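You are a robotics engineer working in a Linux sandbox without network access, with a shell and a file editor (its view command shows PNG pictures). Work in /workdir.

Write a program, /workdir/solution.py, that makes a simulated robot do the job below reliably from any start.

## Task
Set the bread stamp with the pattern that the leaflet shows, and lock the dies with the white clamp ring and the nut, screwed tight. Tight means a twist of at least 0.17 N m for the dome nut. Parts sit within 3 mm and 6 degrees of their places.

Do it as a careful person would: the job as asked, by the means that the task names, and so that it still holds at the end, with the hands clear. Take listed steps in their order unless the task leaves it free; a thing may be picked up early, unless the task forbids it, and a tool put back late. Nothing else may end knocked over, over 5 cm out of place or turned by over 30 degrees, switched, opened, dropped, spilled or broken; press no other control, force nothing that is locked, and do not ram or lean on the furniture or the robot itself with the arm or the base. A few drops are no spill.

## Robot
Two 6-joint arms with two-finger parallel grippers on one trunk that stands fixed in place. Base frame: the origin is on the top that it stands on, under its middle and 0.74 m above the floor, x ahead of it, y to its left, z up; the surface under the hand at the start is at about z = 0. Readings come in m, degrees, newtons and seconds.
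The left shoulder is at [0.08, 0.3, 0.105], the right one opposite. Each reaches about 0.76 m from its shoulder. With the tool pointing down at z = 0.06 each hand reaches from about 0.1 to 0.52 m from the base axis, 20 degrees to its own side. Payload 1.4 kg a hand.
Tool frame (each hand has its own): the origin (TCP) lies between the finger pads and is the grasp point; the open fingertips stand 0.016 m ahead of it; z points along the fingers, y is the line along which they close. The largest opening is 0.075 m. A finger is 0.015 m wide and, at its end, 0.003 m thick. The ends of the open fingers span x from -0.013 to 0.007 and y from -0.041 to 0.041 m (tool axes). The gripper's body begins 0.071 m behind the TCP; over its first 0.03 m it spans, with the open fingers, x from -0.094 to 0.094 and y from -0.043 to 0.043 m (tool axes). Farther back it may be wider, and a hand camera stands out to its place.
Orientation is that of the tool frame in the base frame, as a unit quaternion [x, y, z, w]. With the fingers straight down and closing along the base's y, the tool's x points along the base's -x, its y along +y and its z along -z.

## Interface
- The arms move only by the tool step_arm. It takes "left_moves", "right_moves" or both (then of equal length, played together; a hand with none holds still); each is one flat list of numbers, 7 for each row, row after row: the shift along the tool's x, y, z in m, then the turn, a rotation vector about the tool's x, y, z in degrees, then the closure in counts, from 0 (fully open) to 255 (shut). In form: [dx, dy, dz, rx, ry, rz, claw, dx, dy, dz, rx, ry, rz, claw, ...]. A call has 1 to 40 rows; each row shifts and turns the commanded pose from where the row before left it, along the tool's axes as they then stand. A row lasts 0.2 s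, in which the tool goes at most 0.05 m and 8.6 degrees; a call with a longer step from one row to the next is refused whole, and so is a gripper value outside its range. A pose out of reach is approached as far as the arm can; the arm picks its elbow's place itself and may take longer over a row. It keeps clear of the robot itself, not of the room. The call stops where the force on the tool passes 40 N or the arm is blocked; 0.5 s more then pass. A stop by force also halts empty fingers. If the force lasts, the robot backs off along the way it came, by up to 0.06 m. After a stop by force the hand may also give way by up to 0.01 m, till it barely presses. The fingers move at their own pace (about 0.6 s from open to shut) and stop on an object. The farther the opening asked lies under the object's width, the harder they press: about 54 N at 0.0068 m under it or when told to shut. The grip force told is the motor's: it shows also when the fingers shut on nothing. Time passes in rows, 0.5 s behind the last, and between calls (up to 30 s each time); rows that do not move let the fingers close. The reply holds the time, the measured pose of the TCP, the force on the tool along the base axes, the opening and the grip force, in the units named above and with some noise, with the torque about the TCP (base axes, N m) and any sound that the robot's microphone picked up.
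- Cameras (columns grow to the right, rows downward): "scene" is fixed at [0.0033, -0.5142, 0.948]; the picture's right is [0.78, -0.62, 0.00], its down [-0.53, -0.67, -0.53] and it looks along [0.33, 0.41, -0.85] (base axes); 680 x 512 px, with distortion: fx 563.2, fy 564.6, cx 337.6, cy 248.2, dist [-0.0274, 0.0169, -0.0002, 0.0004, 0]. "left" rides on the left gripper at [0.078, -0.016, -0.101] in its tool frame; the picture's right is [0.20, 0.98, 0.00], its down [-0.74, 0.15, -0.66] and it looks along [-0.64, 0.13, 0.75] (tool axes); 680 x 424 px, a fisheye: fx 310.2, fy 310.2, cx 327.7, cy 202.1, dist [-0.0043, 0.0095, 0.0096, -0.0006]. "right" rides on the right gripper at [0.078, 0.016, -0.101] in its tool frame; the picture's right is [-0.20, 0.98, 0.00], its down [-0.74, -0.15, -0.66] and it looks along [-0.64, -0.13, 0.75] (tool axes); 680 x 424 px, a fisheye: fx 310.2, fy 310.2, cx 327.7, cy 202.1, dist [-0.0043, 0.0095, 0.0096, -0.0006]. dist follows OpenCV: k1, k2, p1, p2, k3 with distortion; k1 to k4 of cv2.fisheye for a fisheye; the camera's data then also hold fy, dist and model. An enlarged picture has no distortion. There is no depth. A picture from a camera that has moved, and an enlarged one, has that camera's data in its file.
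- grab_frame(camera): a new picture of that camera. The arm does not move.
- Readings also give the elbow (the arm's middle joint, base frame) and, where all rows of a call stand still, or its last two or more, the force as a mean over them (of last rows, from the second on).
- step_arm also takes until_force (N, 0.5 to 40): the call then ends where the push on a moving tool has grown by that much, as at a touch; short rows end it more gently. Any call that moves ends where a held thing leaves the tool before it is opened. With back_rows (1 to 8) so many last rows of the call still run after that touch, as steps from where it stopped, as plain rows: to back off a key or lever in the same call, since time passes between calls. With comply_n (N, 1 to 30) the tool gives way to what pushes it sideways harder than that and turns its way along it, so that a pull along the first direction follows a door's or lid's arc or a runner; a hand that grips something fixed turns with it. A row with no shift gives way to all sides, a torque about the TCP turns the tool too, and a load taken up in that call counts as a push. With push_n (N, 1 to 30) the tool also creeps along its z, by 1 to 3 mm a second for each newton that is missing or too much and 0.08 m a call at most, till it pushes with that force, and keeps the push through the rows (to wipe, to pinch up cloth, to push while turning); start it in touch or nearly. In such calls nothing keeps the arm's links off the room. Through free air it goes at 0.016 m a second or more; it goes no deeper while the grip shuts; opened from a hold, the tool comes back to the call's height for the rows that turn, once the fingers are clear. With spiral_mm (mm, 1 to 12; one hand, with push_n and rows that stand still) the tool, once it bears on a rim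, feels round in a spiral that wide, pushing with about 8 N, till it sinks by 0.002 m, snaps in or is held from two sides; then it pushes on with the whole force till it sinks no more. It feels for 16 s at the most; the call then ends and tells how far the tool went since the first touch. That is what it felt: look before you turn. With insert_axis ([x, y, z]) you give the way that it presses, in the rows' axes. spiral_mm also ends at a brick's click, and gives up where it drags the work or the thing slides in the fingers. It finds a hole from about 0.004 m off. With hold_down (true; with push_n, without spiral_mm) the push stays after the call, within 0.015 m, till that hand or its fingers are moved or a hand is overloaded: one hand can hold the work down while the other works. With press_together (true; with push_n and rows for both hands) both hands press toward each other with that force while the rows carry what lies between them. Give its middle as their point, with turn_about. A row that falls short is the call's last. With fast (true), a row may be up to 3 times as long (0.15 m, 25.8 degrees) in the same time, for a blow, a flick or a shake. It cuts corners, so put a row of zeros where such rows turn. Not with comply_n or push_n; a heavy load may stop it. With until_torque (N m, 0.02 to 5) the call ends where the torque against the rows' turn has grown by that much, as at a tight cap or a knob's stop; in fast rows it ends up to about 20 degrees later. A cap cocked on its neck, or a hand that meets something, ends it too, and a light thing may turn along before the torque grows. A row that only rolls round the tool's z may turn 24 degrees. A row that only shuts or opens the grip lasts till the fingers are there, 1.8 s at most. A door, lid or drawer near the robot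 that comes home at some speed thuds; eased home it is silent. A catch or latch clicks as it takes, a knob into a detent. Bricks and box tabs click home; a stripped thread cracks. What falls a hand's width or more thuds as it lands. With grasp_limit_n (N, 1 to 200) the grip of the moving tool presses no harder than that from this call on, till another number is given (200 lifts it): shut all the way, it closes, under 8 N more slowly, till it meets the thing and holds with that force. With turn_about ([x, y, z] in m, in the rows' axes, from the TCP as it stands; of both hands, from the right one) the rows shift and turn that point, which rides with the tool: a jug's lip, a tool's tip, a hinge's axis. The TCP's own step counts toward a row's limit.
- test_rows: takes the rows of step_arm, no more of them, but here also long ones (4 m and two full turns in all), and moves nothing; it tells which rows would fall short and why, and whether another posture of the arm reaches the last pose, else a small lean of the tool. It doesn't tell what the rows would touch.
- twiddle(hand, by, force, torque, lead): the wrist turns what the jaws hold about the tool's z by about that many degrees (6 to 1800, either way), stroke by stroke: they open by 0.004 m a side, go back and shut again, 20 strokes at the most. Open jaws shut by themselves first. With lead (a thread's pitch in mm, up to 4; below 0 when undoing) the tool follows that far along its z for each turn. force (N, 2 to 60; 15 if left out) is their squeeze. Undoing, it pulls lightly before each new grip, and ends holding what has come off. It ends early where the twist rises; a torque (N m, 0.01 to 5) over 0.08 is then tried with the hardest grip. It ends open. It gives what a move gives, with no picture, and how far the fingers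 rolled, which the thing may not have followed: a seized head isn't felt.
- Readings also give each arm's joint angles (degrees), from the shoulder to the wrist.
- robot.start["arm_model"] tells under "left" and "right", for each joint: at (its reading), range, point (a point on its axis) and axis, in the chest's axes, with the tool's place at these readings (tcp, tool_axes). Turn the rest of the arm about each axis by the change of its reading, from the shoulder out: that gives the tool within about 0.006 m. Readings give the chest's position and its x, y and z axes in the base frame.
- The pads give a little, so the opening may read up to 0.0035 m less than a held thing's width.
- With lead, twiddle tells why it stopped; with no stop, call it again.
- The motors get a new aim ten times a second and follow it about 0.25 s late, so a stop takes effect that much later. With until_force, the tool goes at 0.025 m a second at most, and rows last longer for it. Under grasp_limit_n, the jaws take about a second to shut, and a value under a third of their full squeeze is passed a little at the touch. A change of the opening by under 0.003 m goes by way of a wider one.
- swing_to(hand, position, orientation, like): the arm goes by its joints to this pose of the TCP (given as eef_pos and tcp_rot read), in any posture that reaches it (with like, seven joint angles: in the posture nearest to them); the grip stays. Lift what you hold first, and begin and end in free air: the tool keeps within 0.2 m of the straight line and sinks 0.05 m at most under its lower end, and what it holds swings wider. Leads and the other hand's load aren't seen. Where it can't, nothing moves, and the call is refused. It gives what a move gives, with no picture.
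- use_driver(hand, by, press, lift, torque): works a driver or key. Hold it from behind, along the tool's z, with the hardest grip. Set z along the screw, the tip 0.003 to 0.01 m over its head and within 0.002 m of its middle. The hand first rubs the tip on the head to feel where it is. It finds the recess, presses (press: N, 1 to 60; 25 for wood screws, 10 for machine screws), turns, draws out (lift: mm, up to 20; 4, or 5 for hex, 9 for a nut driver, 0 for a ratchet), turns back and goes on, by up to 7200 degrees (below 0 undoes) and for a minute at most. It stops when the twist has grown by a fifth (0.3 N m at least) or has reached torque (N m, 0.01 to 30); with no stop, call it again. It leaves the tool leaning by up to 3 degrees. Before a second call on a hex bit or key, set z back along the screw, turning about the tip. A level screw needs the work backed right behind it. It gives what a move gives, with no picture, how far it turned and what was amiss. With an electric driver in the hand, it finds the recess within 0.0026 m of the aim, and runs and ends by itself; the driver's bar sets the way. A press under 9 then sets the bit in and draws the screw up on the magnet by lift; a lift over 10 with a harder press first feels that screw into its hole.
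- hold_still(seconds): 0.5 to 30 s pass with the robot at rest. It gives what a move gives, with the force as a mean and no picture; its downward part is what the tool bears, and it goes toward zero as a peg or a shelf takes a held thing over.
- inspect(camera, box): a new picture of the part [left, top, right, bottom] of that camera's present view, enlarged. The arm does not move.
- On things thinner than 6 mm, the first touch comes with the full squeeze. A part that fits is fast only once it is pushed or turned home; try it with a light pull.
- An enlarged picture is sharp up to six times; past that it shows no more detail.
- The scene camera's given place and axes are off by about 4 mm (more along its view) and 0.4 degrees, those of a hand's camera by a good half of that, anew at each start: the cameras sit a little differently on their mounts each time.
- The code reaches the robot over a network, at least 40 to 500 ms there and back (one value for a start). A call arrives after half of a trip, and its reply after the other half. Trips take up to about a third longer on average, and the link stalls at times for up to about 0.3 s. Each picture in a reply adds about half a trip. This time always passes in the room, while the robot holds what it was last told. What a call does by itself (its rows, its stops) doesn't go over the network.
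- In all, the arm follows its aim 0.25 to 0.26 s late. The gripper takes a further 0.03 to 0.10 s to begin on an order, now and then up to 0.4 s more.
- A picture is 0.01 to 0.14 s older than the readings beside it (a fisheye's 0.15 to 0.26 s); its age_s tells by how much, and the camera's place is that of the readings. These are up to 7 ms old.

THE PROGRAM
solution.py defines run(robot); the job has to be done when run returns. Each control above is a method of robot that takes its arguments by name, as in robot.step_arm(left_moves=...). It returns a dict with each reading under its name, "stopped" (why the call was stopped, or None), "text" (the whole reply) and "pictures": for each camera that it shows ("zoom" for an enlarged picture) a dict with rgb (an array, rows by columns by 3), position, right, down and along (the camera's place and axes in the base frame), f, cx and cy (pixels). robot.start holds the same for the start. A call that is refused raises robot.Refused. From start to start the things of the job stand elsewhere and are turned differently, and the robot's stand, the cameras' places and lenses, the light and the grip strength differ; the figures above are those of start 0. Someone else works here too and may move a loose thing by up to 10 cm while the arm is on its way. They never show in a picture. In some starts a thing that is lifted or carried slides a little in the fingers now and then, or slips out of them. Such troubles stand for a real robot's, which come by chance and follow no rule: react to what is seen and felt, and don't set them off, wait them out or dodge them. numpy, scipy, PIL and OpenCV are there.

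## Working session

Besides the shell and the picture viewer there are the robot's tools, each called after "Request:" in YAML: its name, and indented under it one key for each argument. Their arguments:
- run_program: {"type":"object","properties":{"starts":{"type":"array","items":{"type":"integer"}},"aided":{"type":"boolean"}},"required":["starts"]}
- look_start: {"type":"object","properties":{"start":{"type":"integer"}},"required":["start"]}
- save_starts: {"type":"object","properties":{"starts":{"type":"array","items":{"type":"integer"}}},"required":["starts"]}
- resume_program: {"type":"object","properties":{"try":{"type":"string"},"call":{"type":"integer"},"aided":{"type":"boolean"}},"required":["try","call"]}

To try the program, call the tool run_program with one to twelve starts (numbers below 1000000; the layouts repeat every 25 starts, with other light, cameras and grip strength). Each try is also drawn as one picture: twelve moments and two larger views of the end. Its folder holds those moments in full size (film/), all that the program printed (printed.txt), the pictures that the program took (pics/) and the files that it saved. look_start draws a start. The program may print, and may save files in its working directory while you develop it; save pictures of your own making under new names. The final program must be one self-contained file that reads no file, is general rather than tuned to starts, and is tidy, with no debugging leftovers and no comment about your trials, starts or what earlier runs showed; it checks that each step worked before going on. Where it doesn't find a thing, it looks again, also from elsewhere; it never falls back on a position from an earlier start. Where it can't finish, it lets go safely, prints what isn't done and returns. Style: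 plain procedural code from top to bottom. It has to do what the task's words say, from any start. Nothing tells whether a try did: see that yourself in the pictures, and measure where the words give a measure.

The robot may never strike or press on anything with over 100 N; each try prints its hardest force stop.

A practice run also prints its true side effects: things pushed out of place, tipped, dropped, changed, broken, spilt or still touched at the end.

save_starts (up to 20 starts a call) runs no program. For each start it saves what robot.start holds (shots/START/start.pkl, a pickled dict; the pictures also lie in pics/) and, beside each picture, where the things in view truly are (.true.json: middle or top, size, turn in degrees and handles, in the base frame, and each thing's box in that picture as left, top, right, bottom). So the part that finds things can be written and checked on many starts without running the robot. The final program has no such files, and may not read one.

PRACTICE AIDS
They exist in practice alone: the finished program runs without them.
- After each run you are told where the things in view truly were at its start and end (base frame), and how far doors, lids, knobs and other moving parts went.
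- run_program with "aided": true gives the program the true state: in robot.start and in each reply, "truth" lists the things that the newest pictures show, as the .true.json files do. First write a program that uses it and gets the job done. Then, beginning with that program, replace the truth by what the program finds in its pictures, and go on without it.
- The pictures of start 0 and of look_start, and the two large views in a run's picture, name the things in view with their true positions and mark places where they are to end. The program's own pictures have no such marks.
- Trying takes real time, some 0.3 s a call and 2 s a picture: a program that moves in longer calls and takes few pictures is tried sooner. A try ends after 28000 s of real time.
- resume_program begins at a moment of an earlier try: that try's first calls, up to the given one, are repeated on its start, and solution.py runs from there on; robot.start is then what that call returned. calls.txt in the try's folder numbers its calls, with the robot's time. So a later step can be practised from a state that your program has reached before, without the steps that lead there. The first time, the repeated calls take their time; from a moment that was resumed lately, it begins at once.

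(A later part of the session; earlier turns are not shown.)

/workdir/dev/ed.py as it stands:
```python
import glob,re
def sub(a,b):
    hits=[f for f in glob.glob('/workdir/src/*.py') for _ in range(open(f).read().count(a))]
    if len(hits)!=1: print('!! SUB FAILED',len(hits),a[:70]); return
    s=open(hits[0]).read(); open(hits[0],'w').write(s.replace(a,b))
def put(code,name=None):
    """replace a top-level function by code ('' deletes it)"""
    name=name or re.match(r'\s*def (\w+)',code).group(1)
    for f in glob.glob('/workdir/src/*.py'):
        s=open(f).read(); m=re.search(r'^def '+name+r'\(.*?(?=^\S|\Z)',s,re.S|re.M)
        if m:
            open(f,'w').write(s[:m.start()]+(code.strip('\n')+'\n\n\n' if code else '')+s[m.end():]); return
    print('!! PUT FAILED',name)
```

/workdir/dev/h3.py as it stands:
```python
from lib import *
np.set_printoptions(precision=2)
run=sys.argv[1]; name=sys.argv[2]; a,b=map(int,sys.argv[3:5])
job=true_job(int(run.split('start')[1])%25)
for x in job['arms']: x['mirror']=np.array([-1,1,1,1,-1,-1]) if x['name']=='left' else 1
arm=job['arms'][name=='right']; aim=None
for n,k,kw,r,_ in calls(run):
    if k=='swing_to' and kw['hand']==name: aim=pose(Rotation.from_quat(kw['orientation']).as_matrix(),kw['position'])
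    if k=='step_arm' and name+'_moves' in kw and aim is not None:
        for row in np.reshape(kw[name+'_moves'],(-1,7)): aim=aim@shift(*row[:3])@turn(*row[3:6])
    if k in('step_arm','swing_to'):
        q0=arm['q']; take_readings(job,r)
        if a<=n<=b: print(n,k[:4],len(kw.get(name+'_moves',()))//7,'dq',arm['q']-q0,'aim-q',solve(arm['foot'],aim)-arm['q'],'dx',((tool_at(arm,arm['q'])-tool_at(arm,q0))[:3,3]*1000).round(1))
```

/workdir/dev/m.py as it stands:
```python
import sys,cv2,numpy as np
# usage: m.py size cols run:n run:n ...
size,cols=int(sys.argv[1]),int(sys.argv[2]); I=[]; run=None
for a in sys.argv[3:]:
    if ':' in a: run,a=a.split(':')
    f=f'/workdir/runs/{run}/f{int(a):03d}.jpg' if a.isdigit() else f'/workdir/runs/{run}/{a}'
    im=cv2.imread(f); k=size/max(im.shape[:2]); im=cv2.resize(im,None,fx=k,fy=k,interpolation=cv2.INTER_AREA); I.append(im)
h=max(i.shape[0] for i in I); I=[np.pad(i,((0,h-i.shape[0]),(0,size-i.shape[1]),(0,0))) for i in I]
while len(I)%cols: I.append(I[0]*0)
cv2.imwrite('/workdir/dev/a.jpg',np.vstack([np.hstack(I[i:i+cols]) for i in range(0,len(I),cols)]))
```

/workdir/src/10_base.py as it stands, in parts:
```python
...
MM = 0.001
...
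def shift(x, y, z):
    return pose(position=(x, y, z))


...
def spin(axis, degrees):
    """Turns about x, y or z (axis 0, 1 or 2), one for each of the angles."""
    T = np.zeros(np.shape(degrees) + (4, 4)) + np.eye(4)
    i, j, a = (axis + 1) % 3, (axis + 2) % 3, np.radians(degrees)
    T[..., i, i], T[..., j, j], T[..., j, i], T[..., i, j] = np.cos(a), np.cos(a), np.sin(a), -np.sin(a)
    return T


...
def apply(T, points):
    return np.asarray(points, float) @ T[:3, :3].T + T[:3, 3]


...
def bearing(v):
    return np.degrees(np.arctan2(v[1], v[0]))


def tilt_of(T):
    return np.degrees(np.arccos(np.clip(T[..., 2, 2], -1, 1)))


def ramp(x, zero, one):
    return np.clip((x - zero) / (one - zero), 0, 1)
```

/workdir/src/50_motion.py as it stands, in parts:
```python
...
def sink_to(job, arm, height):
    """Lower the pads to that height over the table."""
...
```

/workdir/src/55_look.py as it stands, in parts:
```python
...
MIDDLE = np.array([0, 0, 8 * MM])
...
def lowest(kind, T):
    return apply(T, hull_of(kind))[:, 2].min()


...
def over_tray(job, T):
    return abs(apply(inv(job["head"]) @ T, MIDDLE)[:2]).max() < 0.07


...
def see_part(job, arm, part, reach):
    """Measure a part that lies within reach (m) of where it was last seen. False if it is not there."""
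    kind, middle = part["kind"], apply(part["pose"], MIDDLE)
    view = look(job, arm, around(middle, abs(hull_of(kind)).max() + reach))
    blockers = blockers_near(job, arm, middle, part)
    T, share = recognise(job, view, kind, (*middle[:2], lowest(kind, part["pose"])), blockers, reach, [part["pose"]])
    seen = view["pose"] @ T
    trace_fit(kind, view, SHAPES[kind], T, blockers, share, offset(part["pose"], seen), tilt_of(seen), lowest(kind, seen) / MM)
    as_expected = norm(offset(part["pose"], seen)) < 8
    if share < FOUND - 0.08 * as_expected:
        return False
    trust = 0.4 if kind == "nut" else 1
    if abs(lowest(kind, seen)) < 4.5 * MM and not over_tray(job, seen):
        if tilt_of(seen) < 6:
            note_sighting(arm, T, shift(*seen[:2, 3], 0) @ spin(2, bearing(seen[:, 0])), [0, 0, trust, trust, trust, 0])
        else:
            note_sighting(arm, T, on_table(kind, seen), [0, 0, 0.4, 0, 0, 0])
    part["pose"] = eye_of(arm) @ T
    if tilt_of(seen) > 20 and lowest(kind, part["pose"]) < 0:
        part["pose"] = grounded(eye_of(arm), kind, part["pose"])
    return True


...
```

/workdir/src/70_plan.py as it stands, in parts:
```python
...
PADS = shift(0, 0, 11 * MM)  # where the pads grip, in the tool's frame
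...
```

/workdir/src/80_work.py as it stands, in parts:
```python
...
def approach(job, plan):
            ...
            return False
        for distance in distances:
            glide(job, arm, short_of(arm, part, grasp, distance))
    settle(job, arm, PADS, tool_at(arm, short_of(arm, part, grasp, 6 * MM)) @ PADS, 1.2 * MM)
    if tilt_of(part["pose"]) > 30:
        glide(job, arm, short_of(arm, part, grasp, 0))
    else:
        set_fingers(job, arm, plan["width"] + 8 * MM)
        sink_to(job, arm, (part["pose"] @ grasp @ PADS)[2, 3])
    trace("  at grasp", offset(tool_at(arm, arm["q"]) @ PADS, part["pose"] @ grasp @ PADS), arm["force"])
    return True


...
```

```bash
cd /workdir/dev && python h3.py 027_start355 right 383 391;  python h3.py 027_start355 right 402 412; python h3.py 027_start380 right 305 315; python h3.py 026_start330 right 329 337; python m.py 560 3 027_start355:130 027_start355:133 027_start355:134 027_start380:106 027_start380:107 027_start382:37
```

```text
384 step 2 dq [-0.31 -1.36  5.4  -4.82  0.5   0.8 ] aim-q [ 0.02 -0.57  0.19 -0.98  0.63  0.39] dx [-1.7 -4.6 -9.4]
385 step 4 dq [ 0.04  1.19  0.4  -0.6   0.29 -0.1 ] aim-q [ 0.05  0.38 -0.3  -0.36  0.21 -0.26] dx [ -0.7  -0.4 -15.2]
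387 step 1 dq [ 0.07  0.11  0.02  0.02 -0.09 -0.  ] aim-q [-0.09  0.45 -0.36 -0.06 -0.62 -0.09] dx [-0.2  1.1 -1.5]
388 step 1 dq [-0.03  0.18 -0.3  -0.1  -0.12  0.  ] aim-q [-0.06  0.27 -0.06  0.04 -0.51 -0.09] dx [ 1.  -0.   0.6]
389 step 2 dq [-0.04  0.79 -0.22 -0.01  0.01  0.1 ] aim-q [ 0.02  0.17  0.19  0.01 -0.16 -0.13] dx [-0.1 -0.5 -7.5]
390 step 1 dq [ 0.01  0.03 -0.16 -0.67  0.1   0.1 ] aim-q [ 0.    0.14  0.35  0.67 -0.26 -0.23] dx [ 2.3 -0.2  3.1]
391 step 5 dq [ 0.06 -2.19  0.05  0.15  0.01  0.  ] aim-q [-0.07 -0.63  0.29  0.06 -0.1  -0.07] dx [ 1.5  0.6 25.1]
403 step 3 dq [ 0.26  1.39  0.21 -0.69 -0.19 -0.7 ] aim-q [-0.01  0.58 -0.97  0.01 -0.45 -0.62] dx [  0.5   3.1 -15.8]
404 step 4 dq [-0.08  1.92 -1.   -0.01  0.09 -0.2 ] aim-q [-0.02  0.19 -0.02  0.93 -0.27 -0.08] dx [  1.   -1.4 -15.1]
406 step 1 dq [-0.03  0.04  0.13  0.32  0.11  1.6 ] aim-q [-0.01  0.19 -0.39  0.87  0.45  0.68] dx [-1.3  0.6 -2.4]
407 step 1 dq [-0.01  0.24 -0.93  0.59  0.2   0.3 ] aim-q [-0.   -0.05  0.55  0.28  0.25  0.39] dx [ 0.7 -0.5  2.4]
408 step 3 dq [-0.05  0.34  1.2   0.28 -0.11  0.  ] aim-q [ 0.06  0.54 -0.58 -0.24  0.19  0.11] dx [ -4.8  -0.1 -13.9]
409 step 2 dq [ 0.05 -0.03  0.02 -0.17  0.11 -0.  ] aim-q [ 0.01  0.15 -0.59 -0.08  0.08  0.11] dx [0.5 0.2 0.8]
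410 step 2 dq [-0.03  0.07 -0.3   0.32 -0.02  0.  ] aim-q [ 0.04 -0.36 -0.24 -0.42  0.1   0.11] dx [-0.1 -0.3  0.4]
411 step 1 dq [ 0.05 -0.15 -0.6  -0.22  0.01 -0.  ] aim-q [-0.01 -0.21  0.36 -0.2   0.08  0.11] dx [2.6 0.5 6.9]
412 step 5 dq [-0.12 -1.99 -0.75  0.34 -0.09 -0.  ] aim-q [ 0.11 -0.86  1.13 -0.41  0.12  0.03] dx [ 2.9 -1.3 28. ]
306 step 3 dq [ 0.26  2.54 -2.81  0.97 -0.22  0.  ] aim-q [ 0.03  0.45 -0.26  0.8  -0.6   0.39] dx [  3.1   3.7 -11.7]
307 step 3 dq [-0.04  1.21  0.72  0.32  0.01  0.1 ] aim-q [-0.03  0.78 -0.99  0.5  -0.43  0.2 ] dx [ -4.   -0.3 -20.7]
309 step 1 dq [-0.09  0.8  -0.89 -0.49 -0.4  -1.5 ] aim-q [ 0.05  0.17  0.12 -0.1  -0.44 -0.66] dx [ 2.9 -1.2 -1.2]
310 step 1 dq [-0.02  0.08 -0.33  0.07 -0.2  -0.5 ] aim-q [ 0.07  0.09  0.46 -0.17 -0.25 -0.16] dx [ 0.6 -0.1  1.3]
311 step 2 dq [0.05 0.33 0.93 0.02 0.09 0.1 ] aim-q [-0.03  0.53 -0.45 -0.08 -0.17 -0.16] dx [ -3.1   0.6 -10.9]
312 step 2 dq [ 0.    0.28 -1.13 -0.12 -0.    0.  ] aim-q [-0.03 -0.03  0.64  0.06 -0.16 -0.16] dx [ 3.3 -0.1  5.6]
313 step 2 dq [-0.01 -0.53  1.62 -0.56  0.   -0.  ] aim-q [-0.02  0.56 -0.91  0.59 -0.16 -0.15] dx [-2.4 -0.  -4.2]
314 step 1 dq [-0.02  0.01  0.   -0.    0.01 -0.  ] aim-q [ 0.    0.55 -0.91  0.59 -0.17 -0.15] dx [-0.  -0.3 -0.1]
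315 step 6 dq [ 0.01 -1.81 -2.19  1.12 -0.    0.  ] aim-q [-0.01 -1.04  1.3  -0.96 -0.04 -0.04] dx [ 4.5 -0.  34.5]
330 step 3 dq [-0.03 -1.76  6.22 -4.69  0.11  0.5 ] aim-q [ 0.01 -0.53  0.2  -0.93  0.25  0.54] dx [ -3.4  -0.2 -11.5]
331 step 4 dq [ 0.04  1.22  0.34 -0.77  0.09 -0.  ] aim-q [ 0.01  0.39 -0.22 -0.14  0.1   0.05] dx [  0.    0.2 -14.5]
333 step 1 dq [ 0.04  0.36 -0.34 -0.02  0.21 -0.  ] aim-q [-0.02  0.17  0.23 -0.07  0.3   0.05] dx [ 0.8 -0.2 -1.5]
334 step 1 dq [-0.06 -0.04  0.57 -0.02  0.09  0.  ] aim-q [ 0.03  0.2  -0.34 -0.05  0.21  0.05] dx [-1.7 -0.8 -3.9]
335 step 2 dq [ 0.    0.09  0.24  0.   -0.1  -0.  ] aim-q [ 0.01  0.44 -0.63  0.    0.17  0.01] dx [-0.9  0.4 -2.9]
336 step 1 dq [-0.    0.47 -1.37  0.05  0.1   0.1 ] aim-q [ 0.01 -0.03  0.73 -0.04  0.07 -0.08] dx [ 3.6 -0.5  4.9]
337 step 5 dq [ 0.08 -2.53  1.13  0.14  0.01  0.  ] aim-q [-0.07 -0.3  -0.39 -0.15  0.02 -0.03] dx [-1.5  1.  20.7]
```

View /workdir/dev/a.jpg

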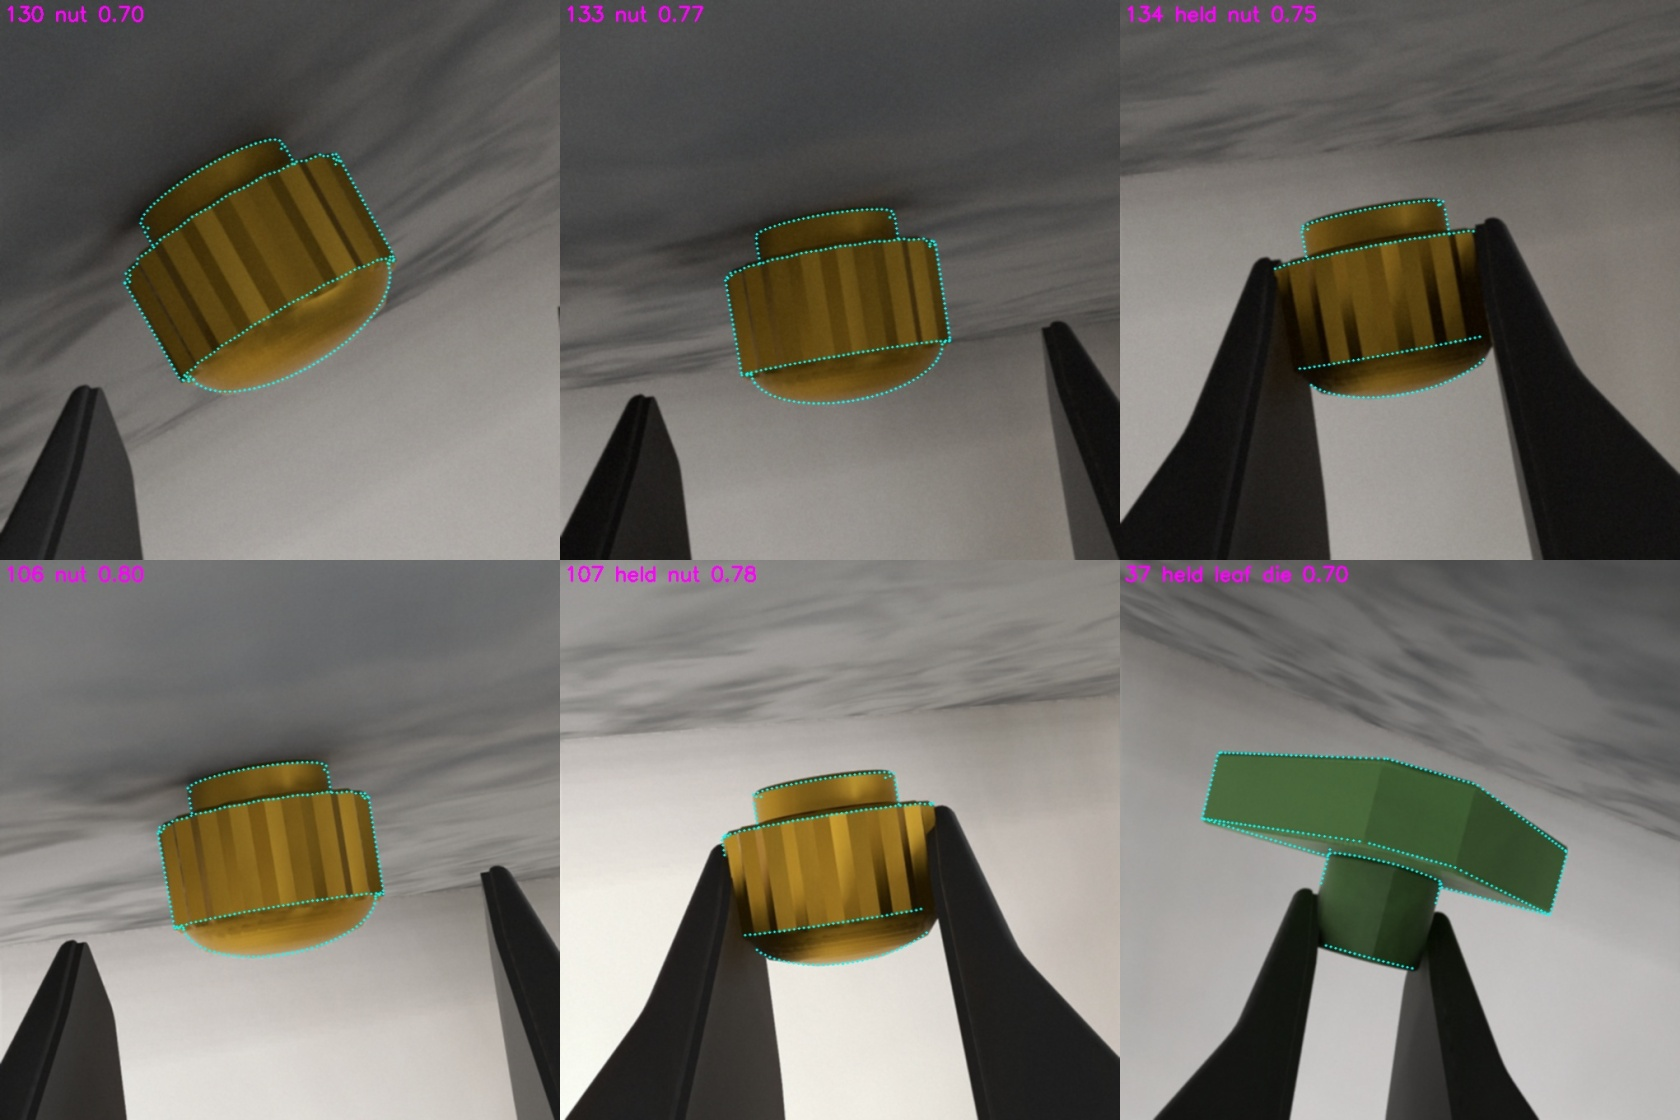

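```bash
cd /workdir/dev && cat > e.py <<'EOF'
from ed import *
sub('''    trust = 0.4 if kind == "nut" else 1
    if abs(lowest(kind, seen)) < 4.5 * MM and not over_tray(job, seen):
        if tilt_of(seen) < 6:
''','''    trust, upright = 0.4 if kind == "nut" else 1, tilt_of(seen) < 6 and not over_tray(job, seen)
    if abs(lowest(kind, seen)) < 4.5 * MM and not over_tray(job, seen):
        if upright:
''')
sub('''    if tilt_of(seen) > 20 and lowest(kind, part["pose"]) < 0:
''','''    if upright:
        part["pose"] = shift(*apply(part["pose"], MIDDLE) - MIDDLE) @ spin(2, bearing(part["pose"][:, 0]))
    elif tilt_of(seen) > 20 and lowest(kind, part["pose"]) < 0:
''')
sub('''        sink_to(job, arm, (part["pose"] @ grasp @ PADS)[2, 3])
''','''        bobbing = 2 * MM * ramp(arm["q"][2], 50, 35)  # a stretched arm does not hold its height, so it aims lower
        sink_to(job, arm, (part["pose"] @ grasp @ PADS)[2, 3] - bobbing)
''')
EOF
python e.py; sleep 200; cat r.txt
```

```text
(no output)
```

```bash
cd /workdir/dev && for i in $(seq 1 50); do pgrep -f p1.py >/dev/null || break; sleep 10; done; cat r.txt; sed -n 1,195p ../src/60_survey.py
```

```text
0 10 [50, 50] R5 R25R5 R10 L10R5 R10 R30 L0R10 R10 | ('r', 157.5, 10) 32
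1 10 [50, 13] R5 L10 R0 L35 R5 R15 L15 R5 | ('r', 180.0, 5) 9
2 10 [50, 50] R0 R15 R5 R5 R10 L15R5 L0R10 R10 | ('r', 157.5, 10) 29
3 10 [50, 50] R0 L10R0 R0 L0R0 R0 R15 R10 R5 | ('r', 180.0, 0) 21
4 10 [50, 50] R0 L15 R0 R0 R0 L0R0 R0 R0 | ('r', 180.0, 0) 17
5 10 [3, 50] R20 L20 R25 R10 R25 L0R10 R10 R54R15 | ('r', 120.0, 20) 42
6 10 [50, 45] R0 R0 R0 R10 R0 R5 R0 R5 | ('r', 180.0, 0) 4
7 10 [0, 50] L5 L55L0 L0 R15 L0 L5 L5 L40L5 | ('l', 180.0, 0) 26
8 10 [10, 50] R20 L20 L0R20 R10 L25 R15 R20 R20 | ('r', 120.0, 20) 39
9 10 [8, 50] R15 R20 R25 L5R10 R20 L0R10 L0R10 R15 | ('r', 120.0, 20) 29
10 10 [1, 50] R0 R10 R5 L10 R5 R0 L10 R5 | ('r', 180.0, 0) 5
11 10 [50, 50] R0 L15 R0 R10 R0 L0R0 L0R0 R0 | ('r', 180.0, 0) 24
12 10 [50, 50] R0 R5 L0R5 L15 R10 L20 R5 R5 | ('r', 180.0, 5) 15
13 10 [28, 50] L0 R20 L0 R5 L0 L0 L0 R15 | ('l', 180.0, 0) 12
14 10 [50, 50] R0 L15 R5 R0 R10 R0 R15 R5 | ('r', 180.0, 5) 12
15 10 [50, 50] R5 R10 R5 L40R5 R5 L25R5 L0R10 R10 | ('r', 157.5, 10) 19
16 10 [50, 50] R10 L15 R20 R20L15 R20 L10 L20 R15 | ('r', 120.0, 20) 24
17 10 [24, 50] R5 L15 R10 R0 L15 R15 R5 R10 | ('r', 180.0, 5) 15
18 10 [50, 50] R5 R10 R15 L20 R10 L0R5 L0R10 R15 | ('r', 135.0, 15) 15
19 10 [50, 50] R10 R20 R20 L15 L20 R10 L15 R15 | ('r', 120.0, 20) 14
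20 10 [50, 50] R5 R20 R20 L15 R20 L20 L15 R15 | ('r', 120.0, 20) 15
21 10 [50, 4] R0 L35 R5 L20 R5 L10 L25 R10 | ('r', 180.0, 5) 23
22 10 [50, 50] R5 R10 R15 L20 R15 L0R5 L0R10 R15 | ('r', 135.0, 15) 19
23 10 [50, 50] R0 R0 R0 R0 R0 L15 R0 R5 | ('r', 180.0, 0) 5
24 10 [50, 50] R0 R0 R0 R20 R5 R0 L0R5 R5 | ('r', 180.0, 0) 11
[  4.2 -54.1] [76.2 39.5]
# ---------------------------------------------------------------- finding things on the table

CELL = 4 * MM
TABLE_GRID = np.stack(np.meshgrid(np.arange(-0.2, 1.0, CELL), np.arange(-0.9, 0.9, CELL), indexing="ij"), -1)


def open_pixels(job, view):
    """1 where the picture does not show the robot."""
    mask, back = np.ones(view["rgb"].shape[:2], np.float32), inv(view["pose"])
    in_front = [MAST_BALLS]
    for arm in job["arms"]:
        centres, radii = arm_balls(arm, arm["q"], arm["width"])
        in_front += [balls(arm["foot"] / MM * [1, 1, 0.2], arm["foot"] / MM, 55, 3), np.c_[centres[0], radii]]
        if norm((back @ eye_of(arm))[:3, 3]) < 0.02:
            mask[silhouette(view, finger_shape(arm["width"]), inv(arm["mount"])) > 0] = 0
            in_front[-1] = in_front[-1][:LINK_BALLS]
    for ball in np.concatenate(in_front):
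        centre = apply(back, ball[:3])
        if centre[2] > 2 * ball[3]:
            radius = int(0.85 * view["f"] * ball[3] / norm(centre))
            cv2.circle(mask, project(view, centre).astype(int).tolist(), radius, 0, -1)
    return mask


def from_above(view, images, height, grid):
    """The images as they lie on a level plane at that height; 0 outside the view."""
    seen = apply(inv(view["pose"]), np.dstack([grid, np.full(grid.shape[:2], height)]))
    pixels = project(view, seen)
    inside = in_picture(view, pixels) & (seen[..., 2] > 0.02)
    return [sample(image, pixels) * inside for image in images]


def disc(radius, hole=-1):
    r = np.hypot(*np.ogrid[-int(radius):int(radius) + 1, -int(radius):int(radius) + 1])
    kernel = ((r <= radius) & (r > hole)).astype(np.float32)
    return kernel / kernel.sum()


def spots(job, view, colour, radius, height, centre, within):
    """Places near centre where a patch of that colour and size lies at that height, the clearest first."""
    free, back = open_pixels(job, view), inv(view["pose"])
    for part in job["parts"]:
        if part["state"] == "set" and (back @ part["pose"])[2, 3] > 0.05:
            free[silhouette(view, SHAPES[part["kind"]], back @ part["pose"]) > 0] = 0
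    images = [likeness(view, colour if colour in HUES else "grey"), free, view["hsv"][..., 2]]
    like, free, value = from_above(view, images, height, TABLE_GRID)
    if job["leaflet"] is not None:
        cells = apply(back, level(TABLE_GRID.reshape(-1, 2) / MM, height / MM))
        free *= ~hidden(cells, LEAFLET_AND_WALL, back @ job["leaflet"]).reshape(free.shape)
    if colour == "white":
        usual = cv2.medianBlur((value * 200).clip(0, 255).astype(np.uint8), 23) / 200
        like = like * ramp(value / (usual + 0.02), 1.03, 1.35).astype(np.float32)
    patch, margin = disc(radius / CELL), disc(2.4 * radius / CELL, 1.6 * radius / CELL)
    score = cv2.filter2D(like * free, -1, patch) / (cv2.filter2D(free, -1, patch) + 0.3)
    score -= 1.5 * cv2.filter2D(like * (free if colour in HUES else 1), -1, margin)
    score[norm(TABLE_GRID - centre[:2], axis=2) > within] = 0
    found = []
    while len(found) < 4 and score.max() > 0.15:
        found.append(np.r_[TABLE_GRID[np.unravel_index(score.argmax(), score.shape)], height])
        score[norm(TABLE_GRID - found[-1][:2], axis=2) < 1.8 * radius] = 0
    return found


def on_level(eye, T, height, centre=(0, 0, 0)):
    """The pose T (camera frame) set level with its centre at that height; it may slide a little along the sight."""
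    seen = eye @ T
    ray = apply(seen, centre) - eye[:3, 3]
    place = eye[:3, 3] + ray * np.clip((height - eye[2, 3]) / ray[2], 0.96, 1.04)
    return shift(*place[:2], height) @ spin(2, bearing(seen[:, 0])) @ shift(*-np.array(centre))


# ---------------------------------------------------------------- the leaflet

SHEET = shift(0, -0.0965, 0.005) @ spin(0, 60)  # x to the right and y up the page, from the middle of its lower edge
PANELS = np.array([-152, -51, 50, 150.5])  # mm; two rows of four pictures
PANEL_ROWS = (190, 63)
TOP_VIEW = (150.3, 63.3)
PRINTED_DIES = np.r_[circle(29, 6) + TOP_VIEW, [(-14, 255), (85.7, 253), (187, 255)]]  # the top view's, then the steps'
DIES = ("leaf die", "sun die", "ring die", "block die")


def on_sheet(points):
    return apply(SHEET, level(np.array(points, float), 0))


def leaflet_shape():
    page = rectangle(210, 148.5) + [0, 148.5]
    frames = [rectangle(50, 65) + [x, y] for x in (-151.5, -50.5, 50.2, 151) for y in (202, 70.5)]
    edges = [loop(on_sheet(outline)) for outline in [page, circle(45.2, 36) + TOP_VIEW, *frames]]
    return [piece("paper", [solid(on_sheet(page) + [0, 0.003, 0], on_sheet(page), slack=1)], edges)]


LEAFLET = leaflet_shape()


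def leaflet_guesses(job, view):
    """Poses at which two rows of coloured pictures on pale paper would explain the view, the best first."""
    between = np.r_[PANELS - 50, 201]
    rows = [(y, np.r_[PANELS - 27, PANELS + 27], 1) for y in PANEL_ROWS]
    rows += [(y, between, 0) for y in (225, 148, 103, 15)] + [(250, PANELS - 15, 0), (282, np.arange(20, 200, 40), 0)]
    grid, rgb = TABLE_GRID[::2, ::2], cv2.GaussianBlur(view["rgb"], (0, 0), 1)
    images = [np.sqrt(rgb.min(2) / 255), ramp(view["hsv"][..., 1], 0.1, 0.4), open_pixels(job, view)]
    maps = []
    for y, _, _ in rows:
        pale, coloured, free = from_above(view, images, on_sheet([[0, y]])[0, 2], grid)
        layer = np.dstack([free, coloured * free, pale * free, pale * pale * free])
        maps.append(cv2.blur(layer.astype(np.float32), (2, 2)))
    guesses = []
    for heading in range(-180, 180, 5):
        sums = np.zeros((2, *maps[0].shape), np.float32)
        for (y, xs, inked), layer in zip(rows, maps):
            for point in apply(spin(2, heading), on_sheet([[x, y] for x in xs])):
                sums[inked] += np.roll(layer, -np.round(point[:2] / (2 * CELL)).astype(int), (0, 1))
        count = sums[..., 0] + 1e-3
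        coloured, pale, square = (sums[..., k] / count for k in (1, 2, 3))
        score = coloured[1] - coloured[0] + 2 * (pale[0] - pale[1]) - 2 * np.sqrt(abs(square[0] - pale[0] ** 2))
        score *= np.sqrt(count[0] * count[1]) / (np.sqrt(count[0] * count[1]) + 8)
        score[grid @ spin(2, heading)[:2, 1] < 0.25] = -np.inf  # the page faces the robot
        best = np.unravel_index(score.argmax(), score.shape)
        guesses.append((score[best], shift(*grid[best], 0) @ spin(2, heading)))
    return [T for _, T in sorted(guesses, key=lambda guess: -guess[0])[:6]]


def pictures_seen(view, T):
    """How many of the page's pictures show where the pose T has them, less those that should and do not."""
    marks = np.r_[circle(27, 12), [(-42, -45), (42, -45), (-45, 32), (45, 32)]]
    pixels = project(view, apply(T, [on_sheet(marks + (x, y)) for x in PANELS for y in PANEL_ROWS]))
    picture, paper = np.split(sample(view["hsv"], pixels)[..., 1], [12], 1)
    in_sight = (sample(view["open"], pixels) * in_picture(view, pixels))[:, :12]
    return ((2 * ramp(picture - np.median(paper, 1, keepdims=True), 0.04, 0.12) - 1) * in_sight).mean(1).sum()


def fit_leaflet(view, guesses, reaches):
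    """The leaflet's pose (camera frame), the share of its edges that were found, and a score for it.

    The page's frames repeat, so the pictures in them settle which is which.
    """
    found = []
    for guess in guesses:
        T = fit(view, LEAFLET, guess, (), (0.03, 5), reaches)[0]
        T = max((T @ shift(0.1007 * k, 0, 0) for k in range(-2, 3)),
                key=lambda other: pictures_seen(view, other) - 4 * norm((other - guess)[:3, 3]))
        T, share = fit(view, LEAFLET, T, (), (0.03, 5), reaches[-3:])
        found.append((T, share, pictures_seen(view, T) * ramp(share, 0.4, 1)))
    return max(found, key=lambda result: result[2])


def find_leaflet(job, camera):
    view = look(job, camera)
    view["open"] = open_pixels(job, view)
    T, _, score = fit_leaflet(view, inv(view["pose"]) @ leaflet_guesses(job, view), (10, 7, 5, 3))
    trace_fit("leaflet", view, LEAFLET, T, (), score, (view["pose"] @ T)[:3, 3] / MM, turn_of(view["pose"] @ T))
    return score > 0.3 and read_leaflet(job, camera, view["pose"] @ T)


def read_leaflet(job, camera, guess):
    """Measure the leaflet's pose and weigh which dies it shows. False if the picture does not bear the guess out."""
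    view = look(job, camera, apply(guess, corners(LEAFLET) * [1.25, 1, 1]))
    view["open"], T = open_pixels(job, view), inv(view["pose"]) @ guess
    for _ in range(3):
        T, share, score = fit_leaflet(view, [T] + [T @ shift(*aside) for aside in around(0, 0.03)], (24, 16, 8, 4, 3))
        if share > 0.85:
            break
    trace_fit("page", view, LEAFLET, T, (), score, share, (view["pose"] @ T)[:3, 3] / MM, turn_of(view["pose"] @ T))
    place = on_level(view["pose"], T, 0.13, (0, -0.02, 0.13))
    as_before = job["leaflet"] is not None and abs((inv(job["leaflet"]) @ place)[0, 3]) < 0.06
    if score < max(0.8, job["leaflet_score"] * (0.3 if as_before else 0.9)):
        return False
    job.update(leaflet=place, leaflet_score=score, votes=job["votes"] * as_before)
    for votes, centre in zip(job["votes"], PRINTED_DIES):
        pixels = project(view, apply(T, on_sheet(np.r_[circle(2, 6), circle(5, 12)] + centre)))[None]
        if in_picture(view, pixels).all() and sample(view["open"], pixels).min() > 0.5:
            colours = [sample(likeness(view, SHAPES[kind][0]["colour"]), pixels).mean() for kind in DIES]
            votes += ramp(share, 0.58, 0.85) * np.array(colours)
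    trace("printed", printed_dies(job, 0.55))
    return True


def printed_dies(job, lead):
    """For each die on the page, the kind that leads all others together by that much, or None."""
    return [DIES[votes.argmax()] if 2 * votes.max() - votes.sum() > lead else None for votes in job["votes"]]


# ---------------------------------------------------------------- the first look round

def find_head(job, camera):
    """The bare head's pose in the camera's frame, or None."""
    places = spots(job, look(job, camera), "brown", 0.05, HEAD_HEIGHT + 0.004, np.array([0.3, 0]), 0.5)
    shape, blockers = SHAPES["head"], fingers_in_view(camera)
    for place in places if job["head"] is None else [job["head"][:3, 3], *places]:
        view = look(job, camera, place + level(circle(100, 12), 0))
        masked, guess = dict(view, open=open_pixels(job, view)), inv(view["pose"]) @ shift(*place[:2], HEAD_HEIGHT)
        T, loosely = align(masked, shape, near_and_far(guess, 1.22, 15), blockers, 0.05)[0], (0.07 * guess[2, 3], 4)
        T = best_fit(masked, shape, T @ spin(2, np.arange(-30, 30, 7.5)), blockers, good=1, spread=loosely)[0]
        T, share = best_fit(masked, shape, near_and_far(T, 1.12, 7), blockers, good=1, spread=loosely)
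```

```bash
cd /workdir && cat build.sh && wc -l src/*.py && ls runs | tail -15
```

```text
#!/bin/bash
# build.sh dev | final
cd /workdir
if [ "$1" = final ]; then cat src/*.py | grep -vE '^\s*(trace(_fit|_move)?\(|robot = trace_robot)' > solution.py
else cat dev/trace.py src/*.py $2 > solution.py; fi
python -m py_compile solution.py && wc -l solution.py
   71 src/10_base.py
   37 src/20_shape_tools.py
   70 src/25_shapes.py
  196 src/30_fit.py
  219 src/40_arm.py
  148 src/50_motion.py
  264 src/55_look.py
  372 src/60_survey.py
  205 src/70_plan.py
  280 src/80_work.py
   73 src/90_run.py
 1935 total
026_start341
026_start344
026_start346
027_start348
027_start350
027_start351
027_start353
027_start355
027_start357
027_start359
027_start362
027_start364
027_start369
027_start380
027_start382
```

```bash
cd /workdir && diff -r dev/snap/src_027 src
```

```text
diff -r dev/snap/src_027/40_arm.py src/40_arm.py
120a121,127
> def bench_of(job):
>     """The head is screwed squarely to a bench in a corner of the room; the leaflet stands before the back wall."""
>     heading = bearing(job["leaflet"][:, 0])
>     heading += np.clip(wrap(bearing(job["head"][:, 0]) - heading, 60), -8, 8)
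>     return shift(*job["head"][:2, 3], 0) @ spin(2, heading)
> 
> 
122c129
<     """Shapes and poses of all that stands on the table."""
---
>     """Shapes and poses of the walls and of all that stands on the table."""
127a135,136
>     if job["head"] is not None and job["leaflet"] is not None:
>         found.append((WALLS, bench_of(job)))
206a216,217
> WALLS = [piece("grey", [prism(rectangle(200, 2000) + [790, 0], 0, 1000),
>                         prism(rectangle(2000, 200) + [0, 595], 0, 1000)])]
diff -r dev/snap/src_027/55_look.py src/55_look.py
179c179
<     trust = 0.4 if kind == "nut" else 1
---
>     trust, upright = 0.4 if kind == "nut" else 1, tilt_of(seen) < 6 and not over_tray(job, seen)
181c181
<         if tilt_of(seen) < 6:
---
>         if upright:
186c186,188
<     if tilt_of(seen) > 20 and lowest(kind, part["pose"]) < 0:
---
>     if upright:
>         part["pose"] = shift(*apply(part["pose"], MIDDLE) - MIDDLE) @ spin(2, bearing(part["pose"][:, 0]))
>     elif tilt_of(seen) > 20 and lowest(kind, part["pose"]) < 0:
diff -r dev/snap/src_027/80_work.py src/80_work.py
41c41,42
<         sink_to(job, arm, (part["pose"] @ grasp @ PADS)[2, 3])
---
>         bobbing = 2 * MM * ramp(arm["q"][2], 50, 35)  # a stretched arm does not hold its height, so it aims lower
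>         sink_to(job, arm, (part["pose"] @ grasp @ PADS)[2, 3] - bobbing)
```

```bash
cd /workdir && ./build.sh dev && cp -r src dev/snap/src_028
```

```text
1969 solution.py
```

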